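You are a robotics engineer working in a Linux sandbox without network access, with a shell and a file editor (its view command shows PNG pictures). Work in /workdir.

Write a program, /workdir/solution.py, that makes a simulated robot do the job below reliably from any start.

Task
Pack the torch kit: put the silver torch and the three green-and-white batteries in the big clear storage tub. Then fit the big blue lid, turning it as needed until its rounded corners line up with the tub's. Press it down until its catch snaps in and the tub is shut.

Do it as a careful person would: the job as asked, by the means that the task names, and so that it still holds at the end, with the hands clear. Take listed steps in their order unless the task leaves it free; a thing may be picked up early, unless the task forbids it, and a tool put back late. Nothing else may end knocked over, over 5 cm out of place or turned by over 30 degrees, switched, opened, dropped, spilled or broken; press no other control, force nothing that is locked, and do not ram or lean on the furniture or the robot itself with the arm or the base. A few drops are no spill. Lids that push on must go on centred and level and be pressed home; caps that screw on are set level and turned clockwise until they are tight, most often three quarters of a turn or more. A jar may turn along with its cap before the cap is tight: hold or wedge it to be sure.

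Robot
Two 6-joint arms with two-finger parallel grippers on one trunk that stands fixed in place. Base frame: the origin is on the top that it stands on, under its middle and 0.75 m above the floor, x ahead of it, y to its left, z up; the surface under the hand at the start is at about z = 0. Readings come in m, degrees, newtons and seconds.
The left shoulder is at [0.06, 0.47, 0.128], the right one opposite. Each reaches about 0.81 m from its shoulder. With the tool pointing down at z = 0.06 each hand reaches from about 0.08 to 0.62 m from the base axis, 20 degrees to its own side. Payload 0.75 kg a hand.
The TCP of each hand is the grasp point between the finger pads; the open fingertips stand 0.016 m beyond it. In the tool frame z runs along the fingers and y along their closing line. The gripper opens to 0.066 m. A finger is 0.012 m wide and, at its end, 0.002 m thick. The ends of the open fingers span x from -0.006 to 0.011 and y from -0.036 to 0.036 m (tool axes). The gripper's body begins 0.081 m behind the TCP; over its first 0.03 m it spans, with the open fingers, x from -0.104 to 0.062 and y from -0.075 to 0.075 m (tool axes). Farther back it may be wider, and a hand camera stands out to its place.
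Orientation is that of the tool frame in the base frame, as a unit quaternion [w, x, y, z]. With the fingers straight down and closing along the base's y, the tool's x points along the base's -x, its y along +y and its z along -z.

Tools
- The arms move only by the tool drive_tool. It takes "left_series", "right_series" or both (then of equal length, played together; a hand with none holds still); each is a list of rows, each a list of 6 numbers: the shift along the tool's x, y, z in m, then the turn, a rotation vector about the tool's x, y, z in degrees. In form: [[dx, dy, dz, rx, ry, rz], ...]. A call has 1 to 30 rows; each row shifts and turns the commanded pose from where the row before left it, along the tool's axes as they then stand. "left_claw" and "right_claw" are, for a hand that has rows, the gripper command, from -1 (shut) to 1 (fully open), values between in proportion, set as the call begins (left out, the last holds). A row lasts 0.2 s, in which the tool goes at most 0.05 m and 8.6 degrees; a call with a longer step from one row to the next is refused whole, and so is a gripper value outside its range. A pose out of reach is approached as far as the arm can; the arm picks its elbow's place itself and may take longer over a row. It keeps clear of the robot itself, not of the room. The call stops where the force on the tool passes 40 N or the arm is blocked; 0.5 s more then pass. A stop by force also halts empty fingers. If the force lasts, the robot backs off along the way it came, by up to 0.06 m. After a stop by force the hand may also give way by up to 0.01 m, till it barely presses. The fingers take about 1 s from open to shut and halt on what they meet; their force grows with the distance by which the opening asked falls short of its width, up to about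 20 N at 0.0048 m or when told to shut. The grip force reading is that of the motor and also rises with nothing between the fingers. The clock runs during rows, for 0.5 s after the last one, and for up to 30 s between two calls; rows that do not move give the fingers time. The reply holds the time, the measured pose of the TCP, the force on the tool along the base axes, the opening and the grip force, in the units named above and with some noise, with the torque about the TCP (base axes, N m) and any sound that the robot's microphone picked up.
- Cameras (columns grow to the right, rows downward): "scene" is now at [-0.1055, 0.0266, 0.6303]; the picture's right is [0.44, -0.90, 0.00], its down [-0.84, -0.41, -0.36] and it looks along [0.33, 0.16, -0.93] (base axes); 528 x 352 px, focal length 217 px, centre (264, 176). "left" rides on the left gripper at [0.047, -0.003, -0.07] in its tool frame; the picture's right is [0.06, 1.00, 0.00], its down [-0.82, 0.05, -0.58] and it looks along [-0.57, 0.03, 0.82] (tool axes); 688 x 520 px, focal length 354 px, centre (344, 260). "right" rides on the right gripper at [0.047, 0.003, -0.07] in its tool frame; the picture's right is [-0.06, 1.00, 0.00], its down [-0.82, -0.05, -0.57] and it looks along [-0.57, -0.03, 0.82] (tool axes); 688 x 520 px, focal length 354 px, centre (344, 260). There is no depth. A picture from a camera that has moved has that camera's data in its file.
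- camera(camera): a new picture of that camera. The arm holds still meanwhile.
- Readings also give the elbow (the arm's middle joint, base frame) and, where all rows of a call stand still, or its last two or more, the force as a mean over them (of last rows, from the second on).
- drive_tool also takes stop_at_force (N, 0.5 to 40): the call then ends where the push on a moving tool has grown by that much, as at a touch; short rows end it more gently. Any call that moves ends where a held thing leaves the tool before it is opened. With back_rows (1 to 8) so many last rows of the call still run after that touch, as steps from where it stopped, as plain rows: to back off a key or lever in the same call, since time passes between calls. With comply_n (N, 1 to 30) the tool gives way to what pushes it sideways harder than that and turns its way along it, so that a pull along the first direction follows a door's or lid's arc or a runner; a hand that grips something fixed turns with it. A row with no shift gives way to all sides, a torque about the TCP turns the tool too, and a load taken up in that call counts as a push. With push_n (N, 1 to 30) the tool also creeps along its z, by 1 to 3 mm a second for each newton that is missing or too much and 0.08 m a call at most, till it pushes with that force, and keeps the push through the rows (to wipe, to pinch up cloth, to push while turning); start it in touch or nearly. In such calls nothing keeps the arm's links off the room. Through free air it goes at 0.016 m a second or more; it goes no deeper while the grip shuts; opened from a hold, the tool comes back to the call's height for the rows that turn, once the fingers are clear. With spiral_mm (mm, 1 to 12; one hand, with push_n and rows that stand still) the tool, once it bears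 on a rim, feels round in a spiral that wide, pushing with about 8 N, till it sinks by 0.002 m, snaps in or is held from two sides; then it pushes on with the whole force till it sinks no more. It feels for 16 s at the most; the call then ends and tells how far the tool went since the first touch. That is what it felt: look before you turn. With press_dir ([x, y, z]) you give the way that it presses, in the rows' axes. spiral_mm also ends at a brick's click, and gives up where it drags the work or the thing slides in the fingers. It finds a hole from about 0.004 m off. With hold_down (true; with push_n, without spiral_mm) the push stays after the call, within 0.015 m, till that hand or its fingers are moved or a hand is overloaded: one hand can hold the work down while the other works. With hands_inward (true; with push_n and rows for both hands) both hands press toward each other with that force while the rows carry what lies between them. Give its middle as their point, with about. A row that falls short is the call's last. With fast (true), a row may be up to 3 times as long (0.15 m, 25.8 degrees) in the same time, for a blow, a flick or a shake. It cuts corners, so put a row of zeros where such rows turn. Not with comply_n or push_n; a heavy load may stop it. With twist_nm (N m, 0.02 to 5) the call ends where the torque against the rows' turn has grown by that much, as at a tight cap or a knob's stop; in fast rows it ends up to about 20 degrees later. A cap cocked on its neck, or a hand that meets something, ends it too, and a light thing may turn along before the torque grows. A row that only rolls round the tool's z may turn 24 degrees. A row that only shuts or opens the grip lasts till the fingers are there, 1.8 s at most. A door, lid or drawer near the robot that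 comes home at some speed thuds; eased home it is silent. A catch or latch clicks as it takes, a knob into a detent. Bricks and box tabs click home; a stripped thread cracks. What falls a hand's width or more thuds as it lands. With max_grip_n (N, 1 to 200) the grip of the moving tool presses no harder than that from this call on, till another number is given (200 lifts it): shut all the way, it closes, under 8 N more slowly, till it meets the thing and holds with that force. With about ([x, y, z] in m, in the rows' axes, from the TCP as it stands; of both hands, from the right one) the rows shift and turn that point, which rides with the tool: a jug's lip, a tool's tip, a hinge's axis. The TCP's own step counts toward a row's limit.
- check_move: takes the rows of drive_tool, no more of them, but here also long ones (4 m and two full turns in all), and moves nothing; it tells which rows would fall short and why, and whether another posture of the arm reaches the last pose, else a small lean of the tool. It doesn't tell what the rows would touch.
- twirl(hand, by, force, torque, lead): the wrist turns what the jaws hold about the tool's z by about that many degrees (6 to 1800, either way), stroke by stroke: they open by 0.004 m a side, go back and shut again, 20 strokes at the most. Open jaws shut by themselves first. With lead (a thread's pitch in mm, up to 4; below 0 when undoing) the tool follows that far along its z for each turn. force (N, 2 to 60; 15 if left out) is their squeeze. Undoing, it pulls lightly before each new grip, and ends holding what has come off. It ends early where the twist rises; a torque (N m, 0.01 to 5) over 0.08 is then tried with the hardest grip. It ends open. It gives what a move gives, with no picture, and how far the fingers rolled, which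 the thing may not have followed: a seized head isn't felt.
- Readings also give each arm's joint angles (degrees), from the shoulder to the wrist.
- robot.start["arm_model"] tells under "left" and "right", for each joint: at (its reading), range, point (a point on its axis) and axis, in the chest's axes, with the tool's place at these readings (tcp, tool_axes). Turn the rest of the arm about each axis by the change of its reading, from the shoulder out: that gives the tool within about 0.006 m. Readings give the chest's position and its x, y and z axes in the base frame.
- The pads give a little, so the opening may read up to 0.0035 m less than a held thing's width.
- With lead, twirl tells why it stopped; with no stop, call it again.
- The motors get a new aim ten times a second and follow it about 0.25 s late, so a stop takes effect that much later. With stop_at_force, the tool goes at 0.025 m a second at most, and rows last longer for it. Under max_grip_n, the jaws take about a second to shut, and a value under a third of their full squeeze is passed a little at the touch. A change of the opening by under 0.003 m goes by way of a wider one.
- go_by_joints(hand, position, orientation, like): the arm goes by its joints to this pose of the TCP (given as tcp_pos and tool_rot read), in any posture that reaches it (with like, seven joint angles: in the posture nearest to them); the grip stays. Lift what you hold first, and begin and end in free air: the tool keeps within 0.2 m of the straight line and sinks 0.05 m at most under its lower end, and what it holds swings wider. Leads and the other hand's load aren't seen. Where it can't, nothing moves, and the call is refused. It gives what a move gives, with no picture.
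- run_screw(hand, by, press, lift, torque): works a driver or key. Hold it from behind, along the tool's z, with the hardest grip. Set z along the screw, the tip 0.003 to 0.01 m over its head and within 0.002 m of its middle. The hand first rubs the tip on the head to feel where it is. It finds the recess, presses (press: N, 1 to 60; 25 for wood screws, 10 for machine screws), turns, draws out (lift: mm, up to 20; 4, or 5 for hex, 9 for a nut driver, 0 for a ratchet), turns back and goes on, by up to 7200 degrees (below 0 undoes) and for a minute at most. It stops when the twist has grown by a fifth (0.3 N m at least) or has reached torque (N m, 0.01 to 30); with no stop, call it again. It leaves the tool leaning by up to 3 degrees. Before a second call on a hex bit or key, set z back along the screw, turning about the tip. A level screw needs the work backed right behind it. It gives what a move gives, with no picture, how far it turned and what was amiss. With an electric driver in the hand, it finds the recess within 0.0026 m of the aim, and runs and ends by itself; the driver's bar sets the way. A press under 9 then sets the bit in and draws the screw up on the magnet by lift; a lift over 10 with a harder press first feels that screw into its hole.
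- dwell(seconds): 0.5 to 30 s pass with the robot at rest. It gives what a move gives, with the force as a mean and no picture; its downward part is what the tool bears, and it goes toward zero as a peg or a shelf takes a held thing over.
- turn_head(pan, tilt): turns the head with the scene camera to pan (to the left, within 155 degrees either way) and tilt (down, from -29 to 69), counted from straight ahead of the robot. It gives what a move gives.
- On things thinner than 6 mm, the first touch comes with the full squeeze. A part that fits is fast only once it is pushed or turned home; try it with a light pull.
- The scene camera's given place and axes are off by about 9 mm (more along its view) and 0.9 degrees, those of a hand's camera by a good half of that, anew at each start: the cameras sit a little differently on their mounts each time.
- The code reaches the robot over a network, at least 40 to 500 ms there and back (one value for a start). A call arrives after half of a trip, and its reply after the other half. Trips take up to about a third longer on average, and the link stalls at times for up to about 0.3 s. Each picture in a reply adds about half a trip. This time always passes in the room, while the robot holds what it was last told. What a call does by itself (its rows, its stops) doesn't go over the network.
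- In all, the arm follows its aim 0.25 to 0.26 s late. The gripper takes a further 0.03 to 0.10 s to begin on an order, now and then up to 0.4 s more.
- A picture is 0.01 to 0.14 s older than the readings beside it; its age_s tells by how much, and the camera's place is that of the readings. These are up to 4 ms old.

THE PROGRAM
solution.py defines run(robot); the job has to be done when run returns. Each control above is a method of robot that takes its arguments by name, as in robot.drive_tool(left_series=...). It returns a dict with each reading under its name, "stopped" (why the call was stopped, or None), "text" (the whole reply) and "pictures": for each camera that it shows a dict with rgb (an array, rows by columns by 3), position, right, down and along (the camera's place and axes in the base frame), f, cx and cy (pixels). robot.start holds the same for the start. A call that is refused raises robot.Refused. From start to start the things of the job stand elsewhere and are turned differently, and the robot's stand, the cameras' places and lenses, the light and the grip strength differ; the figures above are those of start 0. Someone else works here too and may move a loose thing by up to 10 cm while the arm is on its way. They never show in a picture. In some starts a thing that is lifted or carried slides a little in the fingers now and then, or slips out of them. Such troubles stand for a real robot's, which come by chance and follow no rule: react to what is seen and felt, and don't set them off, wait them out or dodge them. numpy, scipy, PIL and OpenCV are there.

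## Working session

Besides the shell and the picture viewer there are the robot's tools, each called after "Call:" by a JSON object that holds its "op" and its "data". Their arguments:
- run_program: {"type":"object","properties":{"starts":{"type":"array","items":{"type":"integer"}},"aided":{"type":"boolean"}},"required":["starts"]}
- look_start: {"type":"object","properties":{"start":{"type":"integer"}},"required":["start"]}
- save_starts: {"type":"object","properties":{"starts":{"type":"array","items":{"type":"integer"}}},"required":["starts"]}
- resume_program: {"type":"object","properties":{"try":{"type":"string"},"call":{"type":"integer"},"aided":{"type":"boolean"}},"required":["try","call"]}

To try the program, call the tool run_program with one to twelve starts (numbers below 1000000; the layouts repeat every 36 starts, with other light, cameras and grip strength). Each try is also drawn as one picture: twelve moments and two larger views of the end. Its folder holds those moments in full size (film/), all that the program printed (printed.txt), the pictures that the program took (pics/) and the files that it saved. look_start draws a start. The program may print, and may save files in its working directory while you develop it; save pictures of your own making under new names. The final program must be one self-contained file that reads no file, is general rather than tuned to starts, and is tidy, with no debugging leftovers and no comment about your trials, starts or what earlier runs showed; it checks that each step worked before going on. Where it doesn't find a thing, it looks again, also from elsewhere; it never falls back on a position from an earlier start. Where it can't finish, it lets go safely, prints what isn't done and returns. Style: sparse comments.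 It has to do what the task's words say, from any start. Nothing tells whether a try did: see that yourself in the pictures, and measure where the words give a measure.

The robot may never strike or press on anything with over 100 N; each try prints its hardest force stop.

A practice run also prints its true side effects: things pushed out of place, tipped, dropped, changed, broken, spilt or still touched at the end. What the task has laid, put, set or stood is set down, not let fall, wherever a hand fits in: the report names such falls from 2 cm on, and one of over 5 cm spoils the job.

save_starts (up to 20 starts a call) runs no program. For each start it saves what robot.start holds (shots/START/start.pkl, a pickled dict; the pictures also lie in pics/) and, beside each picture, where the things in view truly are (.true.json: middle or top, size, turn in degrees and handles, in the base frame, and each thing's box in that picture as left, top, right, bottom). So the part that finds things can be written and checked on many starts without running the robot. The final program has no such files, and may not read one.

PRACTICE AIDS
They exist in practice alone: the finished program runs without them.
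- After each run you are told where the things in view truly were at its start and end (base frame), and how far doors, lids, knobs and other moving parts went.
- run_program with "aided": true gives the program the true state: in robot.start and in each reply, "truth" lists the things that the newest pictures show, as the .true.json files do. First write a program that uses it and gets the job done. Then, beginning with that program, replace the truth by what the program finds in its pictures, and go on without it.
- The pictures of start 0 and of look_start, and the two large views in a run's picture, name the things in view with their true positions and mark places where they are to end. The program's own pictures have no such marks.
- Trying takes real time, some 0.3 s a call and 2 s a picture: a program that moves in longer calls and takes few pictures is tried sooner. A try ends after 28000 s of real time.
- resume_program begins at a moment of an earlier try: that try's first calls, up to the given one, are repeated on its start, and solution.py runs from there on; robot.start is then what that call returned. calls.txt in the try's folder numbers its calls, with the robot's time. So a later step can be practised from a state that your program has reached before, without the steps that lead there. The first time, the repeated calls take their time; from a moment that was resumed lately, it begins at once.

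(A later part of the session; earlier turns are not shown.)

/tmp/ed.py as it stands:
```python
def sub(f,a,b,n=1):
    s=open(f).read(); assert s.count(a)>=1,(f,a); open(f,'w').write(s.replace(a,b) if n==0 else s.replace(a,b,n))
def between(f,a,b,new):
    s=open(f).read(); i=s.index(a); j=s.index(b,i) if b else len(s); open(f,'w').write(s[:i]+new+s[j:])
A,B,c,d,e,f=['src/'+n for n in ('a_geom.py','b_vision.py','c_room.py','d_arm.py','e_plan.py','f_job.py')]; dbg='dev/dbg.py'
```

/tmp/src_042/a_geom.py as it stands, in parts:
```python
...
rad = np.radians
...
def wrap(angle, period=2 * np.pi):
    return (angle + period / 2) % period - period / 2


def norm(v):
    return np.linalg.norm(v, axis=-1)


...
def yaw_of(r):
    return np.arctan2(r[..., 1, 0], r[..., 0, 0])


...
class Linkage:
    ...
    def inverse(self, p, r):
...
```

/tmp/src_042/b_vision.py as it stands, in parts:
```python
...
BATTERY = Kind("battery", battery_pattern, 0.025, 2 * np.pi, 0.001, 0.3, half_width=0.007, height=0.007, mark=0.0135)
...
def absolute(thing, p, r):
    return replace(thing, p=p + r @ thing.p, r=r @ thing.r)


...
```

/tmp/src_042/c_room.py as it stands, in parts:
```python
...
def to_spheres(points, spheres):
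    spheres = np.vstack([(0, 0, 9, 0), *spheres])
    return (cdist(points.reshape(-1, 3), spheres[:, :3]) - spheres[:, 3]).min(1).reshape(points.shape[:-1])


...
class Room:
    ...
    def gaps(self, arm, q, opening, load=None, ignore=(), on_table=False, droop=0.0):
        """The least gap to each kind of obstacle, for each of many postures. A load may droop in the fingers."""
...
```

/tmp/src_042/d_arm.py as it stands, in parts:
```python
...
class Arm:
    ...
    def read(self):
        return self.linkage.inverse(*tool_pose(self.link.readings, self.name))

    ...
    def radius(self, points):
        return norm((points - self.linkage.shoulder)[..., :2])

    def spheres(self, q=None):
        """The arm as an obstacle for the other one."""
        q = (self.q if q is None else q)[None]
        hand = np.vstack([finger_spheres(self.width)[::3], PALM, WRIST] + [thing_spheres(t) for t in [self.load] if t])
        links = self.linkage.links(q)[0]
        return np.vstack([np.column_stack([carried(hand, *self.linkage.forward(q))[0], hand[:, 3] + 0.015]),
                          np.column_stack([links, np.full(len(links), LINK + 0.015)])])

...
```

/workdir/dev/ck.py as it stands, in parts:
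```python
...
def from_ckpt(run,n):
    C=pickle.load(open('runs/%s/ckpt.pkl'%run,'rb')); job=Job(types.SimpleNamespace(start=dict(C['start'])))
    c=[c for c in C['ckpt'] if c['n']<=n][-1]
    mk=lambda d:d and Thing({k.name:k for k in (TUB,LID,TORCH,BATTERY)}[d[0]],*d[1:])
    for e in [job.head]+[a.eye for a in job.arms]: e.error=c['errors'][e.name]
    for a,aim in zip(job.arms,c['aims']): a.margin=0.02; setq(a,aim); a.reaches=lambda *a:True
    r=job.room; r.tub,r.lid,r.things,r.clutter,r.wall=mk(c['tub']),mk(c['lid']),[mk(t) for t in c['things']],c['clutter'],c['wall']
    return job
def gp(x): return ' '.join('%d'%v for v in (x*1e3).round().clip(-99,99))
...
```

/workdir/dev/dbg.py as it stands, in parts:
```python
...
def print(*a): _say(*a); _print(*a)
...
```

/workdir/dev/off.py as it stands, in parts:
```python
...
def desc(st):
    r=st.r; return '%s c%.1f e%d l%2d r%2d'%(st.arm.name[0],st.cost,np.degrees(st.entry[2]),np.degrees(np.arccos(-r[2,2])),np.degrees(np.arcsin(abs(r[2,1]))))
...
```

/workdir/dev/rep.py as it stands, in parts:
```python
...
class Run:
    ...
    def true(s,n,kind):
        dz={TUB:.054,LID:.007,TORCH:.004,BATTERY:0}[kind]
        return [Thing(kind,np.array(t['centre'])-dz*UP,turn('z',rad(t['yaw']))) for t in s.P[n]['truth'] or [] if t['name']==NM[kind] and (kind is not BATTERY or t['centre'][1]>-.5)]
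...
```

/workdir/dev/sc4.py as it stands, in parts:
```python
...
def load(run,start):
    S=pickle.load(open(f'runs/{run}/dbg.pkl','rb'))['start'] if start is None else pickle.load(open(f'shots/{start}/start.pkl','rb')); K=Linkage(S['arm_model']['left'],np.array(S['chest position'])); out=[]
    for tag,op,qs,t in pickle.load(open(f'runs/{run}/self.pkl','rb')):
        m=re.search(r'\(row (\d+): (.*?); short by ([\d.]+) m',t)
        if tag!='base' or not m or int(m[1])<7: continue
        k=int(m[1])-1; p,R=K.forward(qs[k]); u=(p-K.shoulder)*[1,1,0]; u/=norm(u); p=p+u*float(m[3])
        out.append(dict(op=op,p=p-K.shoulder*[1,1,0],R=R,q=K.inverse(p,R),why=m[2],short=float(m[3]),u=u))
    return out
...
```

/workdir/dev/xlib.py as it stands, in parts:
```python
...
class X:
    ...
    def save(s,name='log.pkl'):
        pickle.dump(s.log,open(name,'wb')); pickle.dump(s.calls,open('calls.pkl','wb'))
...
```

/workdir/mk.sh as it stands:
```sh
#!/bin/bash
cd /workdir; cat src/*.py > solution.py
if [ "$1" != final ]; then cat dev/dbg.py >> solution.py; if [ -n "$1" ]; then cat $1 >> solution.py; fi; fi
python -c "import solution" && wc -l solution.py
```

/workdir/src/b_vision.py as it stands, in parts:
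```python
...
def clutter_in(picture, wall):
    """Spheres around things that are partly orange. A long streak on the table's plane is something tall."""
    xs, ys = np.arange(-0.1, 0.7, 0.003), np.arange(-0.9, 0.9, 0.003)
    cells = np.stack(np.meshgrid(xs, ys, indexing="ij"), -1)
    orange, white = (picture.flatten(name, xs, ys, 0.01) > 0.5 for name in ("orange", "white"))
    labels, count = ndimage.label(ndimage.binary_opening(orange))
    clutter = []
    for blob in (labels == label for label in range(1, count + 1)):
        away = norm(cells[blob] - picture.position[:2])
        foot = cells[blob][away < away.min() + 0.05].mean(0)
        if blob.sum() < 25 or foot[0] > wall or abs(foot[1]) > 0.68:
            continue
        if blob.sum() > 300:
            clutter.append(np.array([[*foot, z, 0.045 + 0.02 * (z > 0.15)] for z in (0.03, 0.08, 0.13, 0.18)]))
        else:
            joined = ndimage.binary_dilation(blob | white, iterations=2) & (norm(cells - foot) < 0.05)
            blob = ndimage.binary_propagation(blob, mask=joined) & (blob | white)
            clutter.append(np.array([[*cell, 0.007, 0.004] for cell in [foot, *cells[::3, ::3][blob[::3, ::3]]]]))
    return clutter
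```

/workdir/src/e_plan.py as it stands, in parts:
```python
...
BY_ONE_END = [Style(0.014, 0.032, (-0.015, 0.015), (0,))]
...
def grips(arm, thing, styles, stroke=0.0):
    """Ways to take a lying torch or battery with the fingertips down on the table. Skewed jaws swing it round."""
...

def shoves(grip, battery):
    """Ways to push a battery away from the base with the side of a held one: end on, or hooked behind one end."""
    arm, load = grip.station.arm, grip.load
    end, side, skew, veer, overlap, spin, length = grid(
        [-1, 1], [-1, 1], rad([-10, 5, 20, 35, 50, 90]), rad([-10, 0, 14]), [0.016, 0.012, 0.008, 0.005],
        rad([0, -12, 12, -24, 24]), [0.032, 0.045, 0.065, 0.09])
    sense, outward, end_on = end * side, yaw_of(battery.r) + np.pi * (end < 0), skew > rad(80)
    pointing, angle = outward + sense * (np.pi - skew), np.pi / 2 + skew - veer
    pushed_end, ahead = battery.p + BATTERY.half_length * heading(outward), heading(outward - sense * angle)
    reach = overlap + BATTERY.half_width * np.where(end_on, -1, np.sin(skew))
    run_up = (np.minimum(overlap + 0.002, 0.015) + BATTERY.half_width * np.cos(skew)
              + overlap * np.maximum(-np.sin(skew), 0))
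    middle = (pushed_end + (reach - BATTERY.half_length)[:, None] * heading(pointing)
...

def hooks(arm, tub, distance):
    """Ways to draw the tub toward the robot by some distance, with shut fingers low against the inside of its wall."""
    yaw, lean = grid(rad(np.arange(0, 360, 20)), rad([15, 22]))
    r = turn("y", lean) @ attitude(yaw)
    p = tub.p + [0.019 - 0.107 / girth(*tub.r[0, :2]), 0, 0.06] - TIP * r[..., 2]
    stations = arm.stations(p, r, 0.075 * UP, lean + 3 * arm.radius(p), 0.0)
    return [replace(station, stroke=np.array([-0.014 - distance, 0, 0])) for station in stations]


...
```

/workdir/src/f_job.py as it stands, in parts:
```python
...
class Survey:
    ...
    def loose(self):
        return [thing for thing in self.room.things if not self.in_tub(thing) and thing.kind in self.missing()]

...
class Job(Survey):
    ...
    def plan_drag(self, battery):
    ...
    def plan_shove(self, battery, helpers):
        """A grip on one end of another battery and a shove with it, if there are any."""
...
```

```bash
cd /workdir; ./mk.sh; cat > /tmp/t6.py <<'E'
exec(open("dev/ck.py").read().rsplit("if __name__",1)[0])
job=from_ckpt('042_start5',196); room=job.room; L=job.arms[0]
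near=lambda x,y:min(room.things,key=lambda t:norm(t.p[:2]-[x,y]))
th=near(.16,.449); print(th.p, np.degrees(yaw_of(th.r)), [len(c) for c in room.clutter], room.wall)
print([c for c in room.clutter if len(c)==4])
full=room.clutter
for name,cl in (('all',full),('nobottle',[c for c in full if len(c)!=4]),('none',[])):
    room.clutter=cl; t0=time.time()
    w=job.plan_shove(th,[t for t in job.loose() if t.kind is BATTERY and t is not th])
    print(name,w and (desc(w[0].station),desc(w[1]),(w[1].p*1e3).round(),(w[1].stroke*1e3).round(),'helper',(absolute(w[0].load,w[1].p,w[1].r).p*1e3).round(),int(np.degrees(yaw_of(absolute(w[0].load,w[1].p,w[1].r).r)))),'%.0fs'%(time.time()-t0))
    g=job.plan_drag(th)
    if g: print('  drag',desc(g.station),g.opening,(g.station.p*1e3).round())
E
python /tmp/t6.py; ls shots/5 shots/5/pics 2>/dev/null; python - <<'E'
import json,glob
for f in sorted(glob.glob('/workdir/shots/5/pics/*.true.json')):
    print(f); d=json.load(open(f))
    for t in (d if isinstance(d,list) else d.get('things',d)): print('  ',t)
E
```

```text
2167 solution.py
[0.159 0.45  0.007] 52.909733427432705 [14, 4, 16] 0.37199999999999966
[array([[0.269, 0.565, 0.03 , 0.045],
       [0.269, 0.565, 0.08 , 0.045],
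       [0.269, 0.565, 0.13 , 0.045],
       [0.269, 0.565, 0.18 , 0.065]])]
all ('l c0.4 e115 l21 r 0', 'l c5.6 e125 l24 r12', array([175., 395.,  19.]), array([27., 36.,  0.]), 'helper', array([161., 408.,   9.]), -37) 8s
  drag l c7.2 e123 l31 r24 0.036 [179. 457.  21.]
nobottle ('l c0.4 e115 l21 r 0', 'l c3.2 e125 l24 r12', array([196., 488.,  19.]), array([ 19., -62.,   0.]), 'helper', array([177., 489.,   9.]), 2) 9s
  drag l c7.2 e123 l31 r24 0.036 [179. 457.  21.]
none ('l c0.4 e115 l21 r 0', 'l c3.2 e125 l24 r12', array([196., 488.,  19.]), array([ 19., -62.,   0.]), 'helper', array([177., 489.,   9.]), 2) 9s
  drag l c7.2 e123 l31 r24 0.036 [179. 457.  21.]
shots/5:
pics
start.pkl

shots/5/pics:
000_left.json
000_left.png
000_left.true.json
000_right.json
000_right.png
000_right.true.json
000_scene.json
000_scene.png
000_scene.true.json
/workdir/shots/5/pics/000_left.true.json
   {'name': 'torch', 'centre': [0.25, 0.284, 0.022], 'size': [0.167, 0.044, 0.044], 'yaw': 63.0, 'tilt': 0, 'foot_top_z': [0.0, 0.044], 'handles': [[0.24, 0.263, 0.018]], 'box': [0, 82, 98, 156]}
   {'name': 'clear storage tub', 'centre': [0.24, 0.062, 0.054], 'size': [0.241, 0.241, 0.108], 'yaw': -90.0, 'tilt': 0, 'foot_top_z': [0.0, 0.109]}
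   {'name': 'battery', 'centre': [0.096, 0.374, 0.007], 'size': [0.05, 0.014, 0.014], 'yaw': 59.0, 'tilt': 0, 'foot_top_z': [0.0, 0.014]}
   {'name': 'battery', 'centre': [0.145, 0.337, 0.007], 'size': [0.05, 0.014, 0.014], 'yaw': -82.0, 'tilt': 0, 'foot_top_z': [0.0, 0.014]}
   {'name': 'battery', 'centre': [0.16, 0.449, 0.007], 'size': [0.05, 0.014, 0.014], 'yaw': 52.0, 'tilt': 0, 'foot_top_z': [0.0, 0.014], 'box': [145, 0, 168, 12]}
   {'name': 'surface spray bottle trigger', 'centre': [0.244, 0.57, 0.18], 'handles': [[0.238, 0.57, 0.175]], 'moves': 'turns', 'axis': [0.0, -1.0, 0.0], 'pivot': [0.249, 0.57, 0.203], 'now': -0.0, 'shut_open': [0.0, 20.0], 'box': [237, 120, 260, 146]}
   {'name': 'surface spray bottle', 'centre': [0.275, 0.57, 0.112], 'size': [0.099, 0.052, 0.225], 'yaw': 0.0, 'tilt': 0, 'foot_top_z': [0.0, 0.225], 'box': [196, 86, 313, 264]}
   {'name': 'gift box lid', 'centre': [0.21, 0.77, 0.087], 'size': [0.139, 0.139, 0.052], 'yaw': -84.0, 'tilt': 0, 'foot_top_z': [0.061, 0.113], 'box': [426, 0, 636, 154]}
   {'name': 'pink battery box lid', 'centre': [0.32, -0.609, 0.028], 'handles': [[0.281, -0.609, 0.021]], 'moves': 'turns', 'axis': [0.0, 1.0, 0.0], 'pivot': [0.359, -0.609, 0.021], 'now': -0.0, 'shut_open': [0.0, 110.0]}
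   {'name': 'battery', 'centre': [0.295, -0.588, 0.011], 'size': [0.05, 0.014, 0.014], 'yaw': -90.0, 'tilt': 0, 'foot_top_z': [0.004, 0.018]}
   {'name': 'battery', 'centre': [0.319, -0.635, 0.011], 'size': [0.05, 0.014, 0.014], 'yaw': -93.0, 'tilt': 0, 'foot_top_z': [0.004, 0.018]}
   {'name': 'gift box', 'centre': [0.21, 0.77, 0.039], 'size': [0.131, 0.131, 0.097], 'yaw': -84.0, 'tilt': 0, 'foot_top_z': [-0.01, 0.087], 'box': [419, 0, 428, 131]}
   {'name': 'pink battery box', 'centre': [0.32, -0.609, 0.011], 'size': [0.109, 0.076, 0.021], 'yaw': -90.0, 'tilt': 0, 'foot_top_z': [0.0, 0.021]}
   {'name': 'battery', 'centre': [0.346, -0.598, 0.011], 'size': [0.05, 0.014, 0.014], 'yaw': -89.0, 'tilt': 0, 'foot_top_z': [0.004, 0.018]}
   {'name': 'eraser', 'centre': [0.29, 0.442, 0.006], 'size': [0.062, 0.022, 0.012], 'yaw': -90.0, 'tilt': 0, 'foot_top_z': [0.0, 0.012], 'box': [141, 122, 201, 146]}
/workdir/shots/5/pics/000_right.true.json
   {'name': 'torch', 'centre': [0.25, 0.284, 0.022], 'size': [0.167, 0.044, 0.044], 'yaw': 63.0, 'tilt': 0, 'foot_top_z': [0.0, 0.044], 'handles': [[0.24, 0.263, 0.018]]}
   {'name': 'clear storage tub', 'centre': [0.24, 0.062, 0.054], 'size': [0.241, 0.241, 0.108], 'yaw': -90.0, 'tilt': 0, 'foot_top_z': [0.0, 0.109]}
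   {'name': 'battery', 'centre': [0.096, 0.374, 0.007], 'size': [0.05, 0.014, 0.014], 'yaw': 59.0, 'tilt': 0, 'foot_top_z': [0.0, 0.014]}
   {'name': 'battery', 'centre': [0.145, 0.337, 0.007], 'size': [0.05, 0.014, 0.014], 'yaw': -82.0, 'tilt': 0, 'foot_top_z': [0.0, 0.014]}
   {'name': 'battery', 'centre': [0.16, 0.449, 0.007], 'size': [0.05, 0.014, 0.014], 'yaw': 52.0, 'tilt': 0, 'foot_top_z': [0.0, 0.014]}
   {'name': 'surface spray bottle trigger', 'centre': [0.244, 0.57, 0.18], 'handles': [[0.238, 0.57, 0.175]], 'moves': 'turns', 'axis': [0.0, -1.0, 0.0], 'pivot': [0.249, 0.57, 0.203], 'now': -0.0, 'shut_open': [0.0, 20.0]}
   {'name': 'surface spray bottle', 'centre': [0.275, 0.57, 0.112], 'size': [0.099, 0.052, 0.225], 'yaw': 0.0, 'tilt': 0, 'foot_top_z': [0.0, 0.225]}
   {'name': 'gift box lid', 'centre': [0.21, 0.77, 0.087], 'size': [0.139, 0.139, 0.052], 'yaw': -84.0, 'tilt': 0, 'foot_top_z': [0.061, 0.113]}
   {'name': 'pink battery box lid', 'centre': [0.32, -0.609, 0.028], 'handles': [[0.281, -0.609, 0.021]], 'moves': 'turns', 'axis': [0.0, 1.0, 0.0], 'pivot': [0.359, -0.609, 0.021], 'now': -0.0, 'shut_open': [0.0, 110.0], 'box': [307, 131, 415, 210]}
   {'name': 'battery', 'centre': [0.295, -0.588, 0.011], 'size': [0.05, 0.014, 0.014], 'yaw': -90.0, 'tilt': 0, 'foot_top_z': [0.004, 0.018], 'box': [355, 135, 405, 152]}
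   {'name': 'battery', 'centre': [0.319, -0.635, 0.011], 'size': [0.05, 0.014, 0.014], 'yaw': -93.0, 'tilt': 0, 'foot_top_z': [0.004, 0.018], 'box': [342, 162, 360, 176]}
   {'name': 'gift box', 'centre': [0.21, 0.77, 0.039], 'size': [0.131, 0.131, 0.097], 'yaw': -84.0, 'tilt': 0, 'foot_top_z': [-0.01, 0.087]}
   {'name': 'pink battery box', 'centre': [0.32, -0.609, 0.011], 'size': [0.109, 0.076, 0.021], 'yaw': -90.0, 'tilt': 0, 'foot_top_z': [0.0, 0.021], 'box': [307, 129, 413, 209]}
   {'name': 'battery', 'centre': [0.346, -0.598, 0.011], 'size': [0.05, 0.014, 0.014], 'yaw': -89.0, 'tilt': 0, 'foot_top_z': [0.004, 0.018], 'box': [349, 182, 394, 198]}
   {'name': 'eraser', 'centre': [0.29, 0.442, 0.006], 'size': [0.062, 0.022, 0.012], 'yaw': -90.0, 'tilt': 0, 'foot_top_z': [0.0, 0.012]}
/workdir/shots/5/pics/000_scene.true.json
   {'name': 'torch', 'centre': [0.25, 0.284, 0.022], 'size': [0.167, 0.044, 0.044], 'yaw': 63.0, 'tilt': 0, 'foot_top_z': [0.0, 0.044], 'handles': [[0.24, 0.263, 0.018]], 'box': [191, 116, 238, 163]}
   {'name': 'clear storage tub', 'centre': [0.24, 0.062, 0.054], 'size': [0.241, 0.241, 0.108], 'yaw': -90.0, 'tilt': 0, 'foot_top_z': [0.0, 0.109], 'box': [237, 107, 346, 208]}
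   {'name': 'battery', 'centre': [0.096, 0.374, 0.007], 'size': [0.05, 0.014, 0.014], 'yaw': 59.0, 'tilt': 0, 'foot_top_z': [0.0, 0.014], 'box': [153, 171, 167, 187]}
   {'name': 'battery', 'centre': [0.145, 0.337, 0.007], 'size': [0.05, 0.014, 0.014], 'yaw': -82.0, 'tilt': 0, 'foot_top_z': [0.0, 0.014], 'box': [172, 164, 191, 172]}
   {'name': 'battery', 'centre': [0.16, 0.449, 0.007], 'size': [0.05, 0.014, 0.014], 'yaw': 52.0, 'tilt': 0, 'foot_top_z': [0.0, 0.014], 'box': [143, 143, 153, 158]}
   {'name': 'surface spray bottle trigger', 'centre': [0.244, 0.57, 0.18], 'handles': [[0.238, 0.57, 0.175]], 'moves': 'turns', 'axis': [0.0, -1.0, 0.0], 'pivot': [0.249, 0.57, 0.203], 'now': -0.0, 'shut_open': [0.0, 20.0], 'box': [87, 63, 102, 80]}
   {'name': 'surface spray bottle', 'centre': [0.275, 0.57, 0.112], 'size': [0.099, 0.052, 0.225], 'yaw': 0.0, 'tilt': 0, 'foot_top_z': [0.0, 0.225], 'box': [75, 37, 146, 118]}
   {'name': 'gift box lid', 'centre': [0.21, 0.77, 0.087], 'size': [0.139, 0.139, 0.052], 'yaw': -84.0, 'tilt': 0, 'foot_top_z': [0.061, 0.113], 'box': [9, 66, 86, 117]}
   {'name': 'pink battery box lid', 'centre': [0.32, -0.609, 0.028], 'handles': [[0.281, -0.609, 0.021]], 'moves': 'turns', 'axis': [0.0, 1.0, 0.0], 'pivot': [0.359, -0.609, 0.021], 'now': -0.0, 'shut_open': [0.0, 110.0]}
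   {'name': 'battery', 'centre': [0.295, -0.588, 0.011], 'size': [0.05, 0.014, 0.014], 'yaw': -90.0, 'tilt': 0, 'foot_top_z': [0.004, 0.018]}
   {'name': 'battery', 'centre': [0.319, -0.635, 0.011], 'size': [0.05, 0.014, 0.014], 'yaw': -93.0, 'tilt': 0, 'foot_top_z': [0.004, 0.018]}
   {'name': 'gift box', 'centre': [0.21, 0.77, 0.039], 'size': [0.131, 0.131, 0.097], 'yaw': -84.0, 'tilt': 0, 'foot_top_z': [-0.01, 0.087], 'box': [38, 83, 98, 131]}
   {'name': 'pink battery box', 'centre': [0.32, -0.609, 0.011], 'size': [0.109, 0.076, 0.021], 'yaw': -90.0, 'tilt': 0, 'foot_top_z': [0.0, 0.021]}
   {'name': 'battery', 'centre': [0.346, -0.598, 0.011], 'size': [0.05, 0.014, 0.014], 'yaw': -89.0, 'tilt': 0, 'foot_top_z': [0.004, 0.018]}
   {'name': 'eraser', 'centre': [0.29, 0.442, 0.006], 'size': [0.062, 0.022, 0.012], 'yaw': -90.0, 'tilt': 0, 'foot_top_z': [0.0, 0.012], 'box': [162, 111, 184, 124]}
```

```bash
cd /workdir; python /tmp/v.py 042_start5 194 205 199 2>&1 | tail -3; sed -n '/def stations/,/def reaches/p' src/d_arm.py
```

```text
    show([R.P[int(n)]['data']['rgb'] for n in sys.argv[2:]],cols=min(3,len(sys.argv)-2),sc=0.6)
          ~~~^^^^^^^^
KeyError: 199
    def stations(self, p, r, lead, cost, opening, load=None, ignore=(), keep=120, stroke=0.0):
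        """Those of many poses that are free along their leads and a stroke, the cheapest and roomiest first."""
        def crowding(gaps):
            return np.where(gaps.min(-1) > 0.002, (3 * ramp(gaps, COMFORT, 0.002) ** 2).sum(-1), np.inf)

        def gaps(q):
            return self.room.gaps(self, q, opening, load, ignore, on_table=True)

        lead, stroke = np.broadcast_to(lead, p.shape), np.broadcast_to(stroke, p.shape)
        q, entry = self.linkage.inverse(p, r), self.linkage.inverse(p + lead, r)
        cost = cost + 2 * ramp(entry[:, 2], rad(60), rad(30))
        able = np.flatnonzero(np.minimum(self.linkage.spare(q), self.linkage.spare(entry)) > -0.04)
        able = able[np.argsort(cost[able])[:25 * keep]]
        if not len(able):
            return []
        rough = cost[able] + crowding(gaps(q[able]))
        found = []
        for i in able[np.argsort(rough)[:min(keep, np.isfinite(rough).sum())]]:
            shifts = np.vstack([np.linspace(0, way, 9) for way in (lead[i], stroke[i]) if way.any()])
            tight = crowding(gaps(self.linkage.inverse(p[i] + shifts, r[i])).min(0))
            travel = 0.5 * norm((entry[i] - self.q) * JOINT_SCALE)
            found.append(Station(self, p[i], r[i], lead[i], stroke[i], cost[i] + tight + travel))
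        return sorted((station for station in found if np.isfinite(station.cost)), key=lambda s: s.cost)

    def viewpoints(self, target, distances, slants, ignore=()):
        """Free postures from which the camera sees a point above the fingertips, and how clear each view is."""
        azimuth, spin, slant, distance = self.rng.uniform(
            [-np.pi, -np.pi, rad(slants[0]), distances[0]], [np.pi, np.pi, rad(slants[1]), distances[1]], (2500, 4)).T
        frame = turn("z", azimuth) @ turn("y", slant)
        r = frame @ turn("z", spin) @ DOWN @ turn("y", rad(16))
        away = distance[:, None] * frame[..., 2]
        q = self.linkage.inverse(target + away - r @ self.eye.mount[0], r)
        keep = np.flatnonzero(self.linkage.spare(q) > 0.03)
        if len(keep):
            keep = keep[self.gaps(q[keep]).min(1) > self.margin]
        sight = target + np.linspace(0.15, 0.9, 8)[:, None] * away[keep, None]
        return q[keep], self.room.distances(sight, self, ignore)[..., 1:].min((1, 2), initial=1)

    def view(self, target, distances, slants, ignore=(), near=None):
        """Takes a picture of a point from a posture near the present or the given one."""
        q, clear = self.viewpoints(target, distances, slants, ignore)
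        if not len(q):
            raise Trouble(f"no viewpoint for the {self.name} camera")
        travel = norm((q - (self.q if near is None else near)) * JOINT_SCALE)
        askew = self.linkage.forward(q)[1][:, 2, 1] ** 2
        self.go(q[np.argmin(travel + askew + 0.3 * ramp(clear, 0.04, 0))])
        return self.look()
```

```bash
cd /workdir; python - <<'E'
from PIL import Image
a=Image.open('shots/5/pics/000_scene.png').convert('RGB').resize((1056,704),Image.LANCZOS); b=Image.open('shots/5/pics/000_left.png').convert('RGB')
c=Image.new('RGB',(1056+688,704)); c.paste(a,(0,0)); c.paste(b,(1056,0)); c.save('/tmp/a.png')
E
cat > /tmp/t7.py <<'E'
exec(open("dev/ck.py").read().rsplit("if __name__",1)[0])
job=from_ckpt('042_start5',196); room=job.room; L=job.arms[0]
near=lambda x,y:min(room.things,key=lambda t:norm(t.p[:2]-[x,y]))
th=near(.16,.449)
full=room.clutter
room.clutter=[c for c in full if len(c)!=4]
w=job.plan_shove(th,[t for t in job.loose() if t.kind is BATTERY and t is not th])
g,S=w
for nm,sh in (('lead',S.lead),('0',0*S.lead),('end',S.stroke)):
    q=L.linkage.inverse(S.p+sh,S.r); sp=L.spheres(q)
    d=np.maximum(np.abs(sp[:,:3]-[.275,.57,.112])-[.0495,.026,.1125],0); d=norm(d)-sp[:,3]; i=d.argmin()
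    print(nm,(d[i]*1e3).round(),(sp[i]*1e3).round(), 'model',(1e3*(to_spheres(sp[:,:3],[c for c in full if len(c)==4])-sp[:,3]).min()).round())
E
python /tmp/t7.py; grep -h "bearings" runs/0{33,34,37,41,42}_*/log.txt | sed 's/.*wall/wall/; s/resid.*//' | grep "(4," | head -40
```

```text
lead -25.0 [277. 536. 166.  33.] model -65.0
0 -23.0 [237. 534. 116.  33.] model -31.0
end 39.0 [256. 472. 116.  33.] model 16.0
wall 0.431 [(21, array([222., 404.])), (31, array([325., 568.])), (18, array([223., 402.])), (4, array([311., 573.]))] 
wall 0.429 [(8, array([243., 446.])), (24, array([328., 602.])), (4, array([316., 624.]))] 
wall 0.427 [(17, array([316., 556.])), (24, array([328., 264.])), (4, array([316., 567.])), (20, array([336., 258.]))] 
wall 0.433 [(22, array([314., 352.])), (24, array([325., 530.])), (2, array([351., 504.])), (20, array([312., 350.])), (4, array([320., 529.]))] 
wall 0.435 [(19, array([347., 224.])), (4, array([316., 535.])), (18, array([342., 222.]))] 
wall 0.385 [(18, array([261., 402.])), (33, array([284., 576.])), (17, array([257., 402.])), (4, array([268., 572.]))] 
wall 0.379 [(14, array([294., 445.])), (4, array([273., 566.])), (15, array([290., 444.]))] 
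wall 0.431 [(18, array([242., 401.])), (16, array([239., 401.])), (4, array([316., 569.]))] 
wall 0.427 [(8, array([242., 452.])), (20, array([325., 604.])), (4, array([316., 624.]))] 
wall 0.431 [(22, array([311., 351.])), (21, array([324., 536.])), (4, array([395., 559.])), (19, array([310., 351.])), (4, array([318., 528.]))] 
wall 0.437 [(21, array([326., 560.])), (16, array([343., 486.])), (4, array([321., 568.])), (14, array([347., 490.]))] 
wall 0.435 [(32, array([324., 565.])), (20, array([340., 290.])), (4, array([330., 567.])), (18, array([346., 288.]))] 
wall 0.437 [(4, array([321., 518.])), (19, array([348., 414.])), (4, array([322., 535.])), (21, array([352., 424.]))] 
wall 0.437 [(26, array([270., 408.])), (34, array([322., 577.])), (20, array([280., 404.])), (4, array([316., 571.]))] 
wall 0.385 [(20, array([261., 405.])), (4, array([283., 569.])), (18, array([256., 403.])), (4, array([275., 566.]))] 
wall 0.377 [(15, array([291., 446.])), (4, array([270., 565.])), (14, array([289., 442.]))] 
wall 0.437 [(18, array([348., 320.])), (4, array([320., 529.])), (18, array([350., 321.]))] 
wall 0.435 [(19, array([336., 556.])), (22, array([347., 324.])), (4, array([319., 574.])), (19, array([341., 326.]))] 
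wall 0.425 [(23, array([339., 351.])), (4, array([315., 565.])), (21, array([337., 341.]))] 
wall 0.433 [(10, array([318., 515.])), (7, array([341., 535.])), (21, array([347., 313.])), (4, array([321., 531.])), (18, array([345., 309.]))] 
wall 0.427 [(4, array([311., 562.])), (17, array([331., 339.])), (4, array([315., 566.])), (17, array([341., 329.]))] 
wall 0.435 [(4, array([324., 571.])), (19, array([346., 347.])), (4, array([321., 573.])), (18, array([342., 346.]))] 
wall 0.433 [(4, array([323., 530.])), (21, array([358., 319.])), (4, array([316., 527.])), (21, array([352., 316.]))] 
wall 0.429 [(18, array([341., 283.])), (4, array([318., 569.])), (21, array([341., 280.]))] 
wall 0.426 [(21, array([320., 556.])), (20, array([330., 266.])), (4, array([317., 568.])), (19, array([337., 258.]))] 
wall 0.424 [(4, array([316., 561.])), (19, array([332., 337.])), (4, array([318., 566.])), (20, array([340., 332.]))] 
wall 0.432 [(4, array([322., 572.])), (21, array([345., 344.])), (4, array([323., 573.])), (15, array([343., 343.]))] 
wall 0.430 [(4, array([321., 530.])), (25, array([355., 321.])), (4, array([316., 527.])), (24, array([354., 314.]))] 
wall 0.428 [(31, array([325., 525.])), (18, array([341., 240.])), (10, array([393., 556.])), (4, array([318., 527.])), (18, array([341., 239.]))] 
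wall 0.430 [(20, array([347., 224.])), (4, array([316., 535.])), (18, array([341., 222.]))] 
wall 0.384 [(17, array([261., 403.])), (34, array([285., 576.])), (18, array([257., 400.])), (4, array([275., 567.]))] 
wall 0.374 [(20, array([292., 450.])), (4, array([269., 567.])), (17, array([287., 441.]))] 
wall 0.426 [(9, array([241., 452.])), (21, array([326., 605.])), (5, array([244., 460.])), (4, array([315., 624.]))] 
wall 0.424 [(21, array([321., 555.])), (20, array([330., 266.])), (4, array([317., 568.])), (20, array([336., 258.]))] 
wall 0.428 [(18, array([238., 403.])), (19, array([239., 402.])), (4, array([318., 572.]))] 
wall 0.434 [(18, array([316., 561.])), (15, array([342., 485.])), (4, array([321., 569.])), (14, array([347., 490.]))] 
wall 0.432 [(14, array([321., 559.])), (15, array([350., 476.])), (7, array([360., 562.])), (4, array([326., 574.])), (14, array([351., 477.]))] 
wall 0.382 [(20, array([261., 405.])), (4, array([282., 568.])), (18, array([255., 401.])), (4, array([272., 567.]))] 
wall 0.432 [(20, array([242., 405.])), (4, array([334., 571.])), (20, array([405., 622.])), (15, array([235., 404.])), (4, array([321., 577.]))] 
wall 0.372 [(14, array([288., 450.])), (4, array([269., 565.])), (16, array([287., 438.]))] 
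```

View /tmp/a.png

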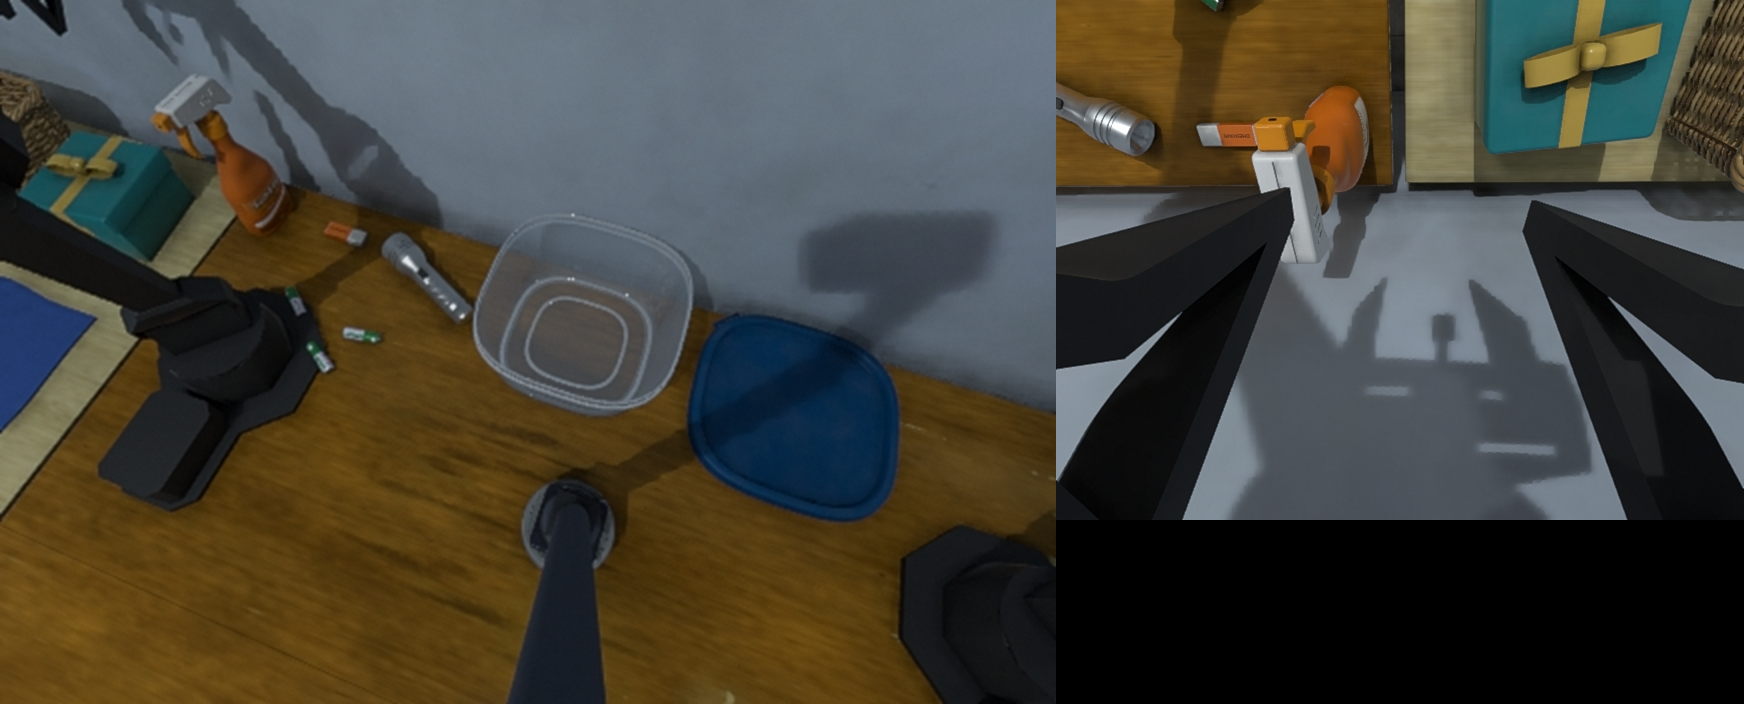

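```bash
cd /workdir; cat > /tmp/t8.py <<'E'
src=open("dev/ck.py").read().rsplit("if __name__",1)[0]
exec(src)
import inspect
s=open('src/e_plan.py').read(); s=s[s.index('def shoves'):s.index('def hooks')]
exec(s.replace('rad([-10, 5, 20, 35, 50, 90])','rad([-10, 5, 20, 35, 50, 65, 78, 90])'))
job=from_ckpt('042_start5',196); room=job.room; L=job.arms[0]
near=lambda x,y:min(room.things,key=lambda t:norm(t.p[:2]-[x,y]))
th=near(.16,.449)
full=room.clutter
true=np.array([(x,.57,z,.028) for x in (.275,.3) for z in (.02,.05,.08)]+[(.288,.57,z,.022) for z in (.11,.14,.17)]+[(x,.57,.205,.02) for x in (.24,.26,.28,.3)]+[(.242,.57,.17,.015)])
slim=np.array([(.272,.567,z,r) for z,r in ((.03,.035),(.07,.035),(.11,.035),(.15,.035),(.19,.05))])
for name,cl in (('model',full),('true',[c for c in full if len(c)!=4]+[true]),('slim',[c for c in full if len(c)!=4]+[slim])):
    room.clutter=cl
    helper=[t for t in job.loose() if t.kind is BATTERY and t is not th][0]
    holds={}
    for grip in sorted(grips(L, helper, BY_ONE_END), key=lambda grip: grip.station.cost):
        holds.setdefault((*np.round(np.abs(grip.load.p), 3), grip.load.p[0] > 0), grip)
    opts=[(g,S) for g in holds.values() if g.load.p[2]>0.006 for S in shoves(g,th)[:3]]
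    print(name,len(holds))
    for g,S in sorted(opts,key=lambda w:w[0].station.cost+w[1].cost)[:8]:
        t=absolute(g.load,S.p,S.r); sh=np.vstack([np.linspace(0,w,9) for w in (S.lead,S.stroke)])
        print('  ',desc(g.station),desc(S),(S.p*1e3).round(),(S.stroke*1e3).round(),(t.p*1e3).round(),int(np.degrees(yaw_of(t.r))),gp(room.gaps(L,L.linkage.inverse(S.p+sh,S.r),g.width,g.load,[th,g.thing],True).min(0)))
E
python /tmp/t8.py
```

```text
model 17
   l c0.4 e115 l21 r 0 l c5.6 e125 l24 r12 [175. 395.  19.] [27. 36.  0.] [161. 408.   9.] -37 42 24 15 71 86 94 2 45
   l c0.4 e115 l21 r 0 l c5.6 e125 l24 r12 [175. 395.  19.] [19. 26.  0.] [161. 408.   9.] -37 59 24 15 71 86 94 2 56
   l c0.4 e115 l21 r 0 l c5.7 e124 l24 r12 [178. 398.  19.] [27. 36.  0.] [161. 408.   9.] -37 59 24 13 71 40 99 2 17
   l c0.2 e117 l14 r 0 l c7.1 e128 l18 r12 [176. 399.  19.] [19. 26.  0.] [161. 408.   9.] -37 71 21 7 76 59 99 2 22
   l c1.1 e122 l14 r 0 l c6.2 e129 l14 r 0 [175. 397.  17.] [27. 36.  0.] [161. 408.   7.] 142 99 38 7 88 36 99 4 30
   l c1.1 e122 l14 r 0 l c6.3 e129 l14 r 0 [175. 397.  17.] [19. 26.  0.] [161. 408.   7.] 142 99 38 7 88 36 99 4 41
   l c0.2 e117 l14 r 0 l c7.2 e128 l18 r12 [176. 399.  19.] [27. 36.  0.] [161. 408.   9.] -37 71 21 7 76 59 99 2 11
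   l c0.2 e117 l14 r 0 l c7.6 e128 l18 r12 [176. 399.  19.] [15. 28.  0.] [161. 408.   9.] -37 71 21 7 76 59 99 2 20
true 17
   l c0.4 e115 l21 r 0 l c3.7 e126 l24 r12 [199. 481.  19.] [  2. -65.   0.] [180. 487.   9.] -12 41 25 21 71 30 99 11 22
   l c0.4 e115 l21 r 0 l c3.9 e126 l24 r12 [199. 481.  19.] [  3. -90.   0.] [180. 487.   9.] -12 41 25 21 71 30 99 11 22
   l c0.4 e115 l21 r 0 l c4.0 e125 l24 r12 [202. 479.  19.] [  2. -65.   0.] [184. 485.   9.] -12 42 25 24 71 27 99 14 23
   l c0.2 e117 l14 r 0 l c5.2 e125 l27 r24 [200. 490.  21.] [ 34. -55.   0.] [182. 489.  11.] 17 99 28 21 59 22 99 12 6
   l c0.2 e117 l14 r 0 l c5.4 e126 l27 r24 [203. 482.  21.] [ 19. -62.   0.] [185. 485.  11.] 2 99 28 13 59 35 99 14 26
   l c0.2 e117 l14 r 0 l c5.5 e126 l27 r24 [203. 482.  21.] [ 26. -86.   0.] [185. 485.  11.] 2 99 28 13 59 35 99 14 26
   l c0.2 e119 l 7 r 0 l c6.3 e129 l24 r24 [198. 490.  20.] [ 34. -55.   0.] [182. 489.  11.] 17 99 31 8 62 46 99 11 11
   l c0.2 e119 l 7 r 0 l c6.4 e129 l24 r24 [198. 490.  20.] [ 48. -76.   0.] [182. 489.  11.] 17 99 31 8 62 36 99 11 11
slim 17
   l c0.4 e115 l21 r 0 l c4.9 e126 l31 r24 [198. 479.  21.] [  2. -65.   0.] [180. 487.  11.] -12 99 24 15 55 39 99 10 15
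   l c0.4 e115 l21 r 0 l c4.9 e125 l24 r12 [175. 395.  19.] [27. 36.  0.] [161. 408.   9.] -37 42 24 15 71 86 94 2 53
   l c0.4 e115 l21 r 0 l c4.9 e125 l31 r24 [202. 477.  21.] [  2. -65.   0.] [184. 485.  11.] -12 99 24 17 55 35 99 13 17
   l c0.2 e117 l14 r 0 l c6.3 e128 l18 r12 [176. 399.  19.] [27. 36.  0.] [161. 408.   9.] -37 71 21 7 76 59 99 2 21
   l c1.1 e122 l14 r 0 l c5.5 e129 l14 r 0 [175. 397.  17.] [27. 36.  0.] [161. 408.   7.] 142 99 38 7 88 36 99 4 41
   l c1.1 e122 l14 r 0 l c5.8 e129 l14 r 0 [175. 397.  17.] [39. 52.  0.] [161. 408.   7.] 142 99 38 7 88 29 99 4 23
   l c1.1 e122 l14 r 0 l c6.0 e129 l14 r 0 [175. 397.  17.] [19. 26.  0.] [161. 408.   7.] 142 99 38 7 88 36 99 4 53
   l c3.2 e112 l27 r 0 l c4.6 e121 l30 r12 [176. 394.  19.] [27. 36.  0.] [161. 408.   9.] -37 42 20 20 61 69 86 2 48
```

```bash
cd /workdir; python - <<'E'
exec(open('/tmp/ed.py').read())
sub(B,"clutter.append(np.array([[*foot, z, 0.045 + 0.02 * (z > 0.15)] for z in (0.03, 0.08, 0.13, 0.18)]))",
"""body = [[*foot + [behind, 0], z, 0.037] for behind in (0, 0.025) for z in (0.03, 0.07, 0.11, 0.15)]
            clutter.append(np.array([*body, [*foot, 0.19, 0.05]]))""")
sub(e,"rad([-10, 5, 20, 35, 50, 90])","rad([-10, 5, 20, 35, 50, 65, 90])")
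E
./mk.sh; cat > /tmp/t8.py <<'E'
src=open("dev/ck.py").read().rsplit("if __name__",1)[0]
exec(src)
def slim(c):
    foot=c[0,:2]
    return np.array([[*foot + [behind, 0], z, 0.037] for behind in (0, 0.025) for z in (0.03, 0.07, 0.11, 0.15)]+[[*foot,.19,.05]])
def show(run,n,x,y,k=5):
    job=from_ckpt(run,n); room=job.room; L=job.arms[0]
    th=min(room.things,key=lambda t:norm(t.p[:2]-[x,y]))
    room.clutter=[slim(c) if len(c)==4 and c[0,3]>.04 else c for c in room.clutter]
    helper=max([t for t in job.loose() if t.kind is BATTERY and t is not th],key=lambda t:L.radius(t.p))
    holds={}
    for grip in sorted(grips(L, helper, BY_ONE_END), key=lambda grip: grip.station.cost):
        holds.setdefault((*np.round(np.abs(grip.load.p), 3), grip.load.p[0] > 0), grip)
    opts=[(g,S) for g in holds.values() if g.load.p[2]>0.006 for S in shoves(g,th)[:3]]
    print(run,(th.p*1e3).round(),int(np.degrees(yaw_of(th.r))))
    for g,S in sorted(opts,key=lambda w:w[0].station.cost+w[1].cost)[:k]:
        t=absolute(g.load,S.p,S.r); sh=np.vstack([np.linspace(0,w,9) for w in (S.lead,S.stroke)])
        loc=(t.p-th.p)@th.r
        print('  ',desc(g.station),desc(S),(S.p*1e3).round(),(S.stroke*1e3).round(),(loc*1e3).round(),int(np.degrees(wrap(yaw_of(t.r)-yaw_of(th.r),np.pi))),gp(room.gaps(L,L.linkage.inverse(S.p+sh,S.r),g.width,g.load,[th,g.thing],True).min(0)))
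    g=job.plan_drag(th)
    if g: print('   drag',desc(g.station),g.opening,(g.station.p*1e3).round(),(g.station.stroke*1e3).round())
for a in sys.argv[1:]:
    r,n,x,y=a.split(':'); show(r,int(n),float(x)/1e3,float(y)/1e3)
E
grep -n "shove (" runs/042_start1/log.txt runs/042_start4/log.txt | cut -c1-80; python /tmp/t8.py 042_start5:196:160:449 042_start1:105:45:390 042_start4:105:0:387 041_start35:110:81:384
```

```text
2168 solution.py
runs/042_start1/log.txt:23:[ 300 #126]  shove ('left elbow 110 c2.7 lean 14 roll
runs/042_start1/log.txt:31:[ 385 #161]  shove ('left elbow 130 c0.4 lean 21 roll
runs/042_start1/log.txt:34:[ 425 #170]  shove ('left elbow 134 c0.9 lean 27 roll
runs/042_start1/log.txt:41:[ 562 #215]  shove ('left elbow 135 c0.3 lean 27 roll
runs/042_start1/log.txt:44:[ 603 #223]  shove ('left elbow 136 c0.4 lean 27 roll
runs/042_start4/log.txt:22:[ 299 #116]  shove ('left elbow 96 c0.4 lean 35 roll 
runs/042_start4/log.txt:25:[ 322 #124]  shove ('left elbow 94 c1.1 lean 35 roll 
042_start5 [159. 450.   7.] 52
   l c0.4 e115 l21 r 0 l c4.9 e126 l31 r24 [198. 479.  21.] [  2. -65.   0.] [42.  5.  4.] -65 99 24 15 55 39 99 10 13
   l c0.4 e115 l21 r 0 l c4.9 e125 l31 r24 [202. 477.  21.] [  2. -65.   0.] [43.  1.  4.] -65 99 24 17 55 35 99 13 14
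   l c0.4 e115 l21 r 0 l c5.0 e125 l24 r12 [175. 395.  19.] [27. 36.  0.] [-32. -27.   2.] -90 42 24 15 71 86 94 2 53
   l c0.2 e117 l14 r 0 l c6.4 e128 l18 r12 [176. 399.  19.] [27. 36.  0.] [-32. -27.   2.] -90 71 21 7 76 59 99 2 17
   l c1.1 e122 l14 r 0 l c5.6 e129 l14 r 0 [175. 397.  17.] [27. 36.  0.] [-32. -27.  -0.] -90 99 38 7 88 36 99 4 36
   drag l c7.2 e123 l31 r24 0.036 [179. 457.  21.] [34. -7.  0.]
042_start1 [ 48. 391.   7.] 5
   l c2.6 e110 l14 r 0 l c12.2 e125 l27 r24 [ 14. 346.  21.] [45. -6.  0.] [-35. -24.   4.] 90 99 29 5 59 99 87 2 98
   l c2.6 e110 l14 r 0 l c12.3 e125 l27 r24 [ 14. 346.  21.] [64. -9.  0.] [-35. -24.   4.] 90 99 23 5 59 99 76 2 81
   l c2.6 e110 l14 r 0 l c13.4 e125 l27 r24 [ 14. 346.  21.] [ 89. -13.   0.] [-35. -24.   4.] 90 99 19 6 59 99 64 2 57
042_start4 [  1. 395.   7.] 114
   l c0.6 e96 l35 r 0 l c4.0 e118 l35 r 0 [ 25. 338.  17.] [-45.  -2.   0.] [-44. -11.   0.] -35 99 38 25 37 99 61 6 89
   l c0.6 e96 l35 r 0 l c4.1 e119 l35 r 0 [ 27. 342.  17.] [-45.  -2.   0.] [-41. -14.   0.] -35 99 38 21 37 99 61 3 88
   l c0.6 e96 l35 r 0 l c4.2 e118 l35 r 0 [ 20. 335.  17.] [-45.  -2.   0.] [-45.  -5.   0.] -35 99 38 29 37 99 64 9 93
   l c1.4 e92 l42 r 0 l c4.2 e115 l42 r 0 [ 25. 337.  16.] [-45.  -2.   0.] [-44. -11.  -0.] -35 99 38 27 18 99 60 6 86
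   l c1.4 e92 l42 r 0 l c4.2 e116 l42 r 0 [ 26. 341.  16.] [-45.  -2.   0.] [-41. -14.  -0.] -35 99 38 23 18 99 60 3 84
   drag l c6.3 e118 l44 r16 0.036 [  6. 367.  19.] [-22. -28.   0.]
041_start35 [ 84. 384.   7.] -95
   drag l c5.3 e117 l42 r 6 0.032 [ 82. 357.  17.] [  9. -34.   0.]
```

```bash
cd /workdir; python /tmp/t8.py 042_start1:161:45:390; sed -n 20,50p runs/042_start1/log.txt | cut -c1-190
```

```text
042_start1 [ 45. 390.   7.] 7
   l c0.7 e134 l27 r 0 l c5.5 e124 l30 r12 [ 81. 348.  19.] [-89. -12.   0.] [ 32. -27.   2.] -90 45 20 15 61 99 31 2 76
   l c0.3 e130 l21 r 0 l c6.3 e127 l24 r12 [ 81. 349.  19.] [-89. -12.   0.] [ 32. -27.   2.] -90 52 18 10 71 99 43 2 76
   l c1.1 e138 l35 r 0 l c5.6 e120 l36 r12 [ 81. 346.  19.] [-89. -12.   0.] [ 32. -27.   2.] -90 40 15 18 50 99 20 2 76
   l c0.7 e134 l27 r 0 l c6.0 e124 l30 r12 [ 84. 351.  19.] [-89. -12.   0.] [ 35. -24.   2.] -90 42 20 12 61 99 32 0 73
   l c1.1 e138 l35 r 0 l c5.8 e121 l36 r12 [ 84. 350.  19.] [-89. -12.   0.] [ 35. -24.   2.] -90 37 15 16 50 99 22 0 73
[ 258 #107]  laid pos-plan [ 1.1 -2.4  2.9] lean 7 F [-2.3, 11.0, 4.7]
[ 275 #112]  see l battery at [ 45. 390.   7.] err [-2.1  1.4  0. ] yaw -0.1 sc 0.76 el 56
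[ 275 #112]  drag? None
[ 300 #126]  shove ('left elbow 110 c2.7 lean 14 roll 0', 'left elbow 125 c11.4 lean 27 roll 24', array([ 12., 344.,  21.]), array([45., -5.,  0.]))
[ 305 #129]  see l battery at [307. 470.   7.] err [-1.7  2.3  0. ] yaw -2.9 sc 0.58 el 56
[ 305 #129]  grip left elbow 125 c0.2 lean 6 roll 6 w 0.014 0.032 place left elbow 115 c0.1 lean 0 roll 0 [286.6 301.6  17.3]
[ 313 #132]  see l battery at [308. 471.   7.] err [-0.9  2.7  0. ] yaw -0.1 sc 0.71 el 70
[ 335 #145]  took w 0.0126 from-plan [-0.7  0.3  0.9] battery at [301. 467.  57.] err [-2.   2.2  1. ] yaw -0.2 sc 0.58
[ 351 #154]  laid pos-plan [ 0.9 -0.5  0.8] lean 1 F [-4.7, 2.8, 1.6]
[ 363 #159]  see l battery at [ 46. 390.   7.] err [-1.5  1.2  0. ] yaw 2.8 sc 0.57 el 58
[ 363 #159]  drag? None
[ 385 #161]  shove ('left elbow 130 c0.4 lean 21 roll 0', 'left elbow 127 c5.9 lean 24 roll 12', array([ 83., 351.,  19.]), array([-88., -17.,   0.]))
[ 390 #164]  see l battery at [289. 303.   7.] err [-0.1  2.7  0. ] yaw 0.8 sc 0.78 el 77
[ 402 #168]  see l battery at [ 45. 390.   7.] err [-2.2  1.   0. ] yaw 0.3 sc 0.72 el 62
[ 425 #170]  shove ('left elbow 134 c0.9 lean 27 roll 0', 'left elbow 124 c5.2 lean 30 roll 12', array([ 81., 348.,  19.]), array([-89., -13.,   0.]))
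[ 436 #177]  see l battery at [289. 302.   7.] err [-0.2  2.3 -0. ] yaw 1.0 sc 0.74 el 39
[ 455 #186]  took w 0.0127 from-plan [-1.   0.9  3.1] battery at [281. 329.  60.] err [-2.   3.1  2.9] yaw 1.7 sc 0.78
[ 478 #194]  laid pos-plan [-0.6  1.5  1.1] lean 30 F [0.1, 0.5, 5.5]
[ 534 #211]  see l battery at [-42. 388.   7.] err [-1.5 -0.3  0. ] yaw 0.5 sc 0.75 el 59
[ 534 #212]  grip left elbow 116 c3.3 lean 42 roll 0 w 0.05 0.066 place left elbow 75 c0.2 lean 7 roll 0 [233.1  95.5  22.9]
[ 534 #213]  drag? ('left elbow 116 c3.3 lean 42 roll 0', 0.066)
[ 562 #215]  shove ('left elbow 135 c0.3 lean 27 roll 0', 'left elbow 121 c0.6 lean 27 roll 0', array([ -9., 345.,  17.]), array([-64.,  12.,   0.]))
[ 569 #218]  see l battery at [278. 308.   7.] err [0.2 2.7 0. ] yaw -1.7 sc 0.70 el 52
[ 581 #221]  see l battery at [-42. 388.   7.] err [-1.8 -0.5  0. ] yaw 0.2 sc 0.78 el 69
[ 603 #223]  shove ('left elbow 136 c0.4 lean 27 roll 0', 'left elbow 121 c0.5 lean 27 roll 0', array([ -9., 344.,  17.]), array([-64.,  12.,   0.]))
[ 612 #229]  see l battery at [277. 307.   7.] err [-1.4  2.5  0. ] yaw -0.9 sc 0.54 el 75
[ 632 #240]  took w 0.0127 from-plan [ 0.4 -0.3 -0. ] battery at [249. 308.  57.] err [-1.8  1.5 -0.1] yaw 0.1 sc 0.70
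[ 650 #248]  laid pos-plan [ 0.8  0.9 -1.1] lean 28 F [-3.5, -3.5, 2.6]
[ 691 #263]  see l battery at [277. 303.   7.] err [-0.4  1.7  0. ] yaw -0.2 sc 0.76 el 85
[ 691 #263]  grip left elbow 120 c0.1 lean 7 roll 0 w 0.014 0.032 place left elbow 79 c0.3 lean 8 roll 3 [224.  100.6  21.2]
[ 699 #269]  see l battery at [276. 303.   7.] err [-0.9  1.9  0. ] yaw -0.1 sc 0.76 el 77
```

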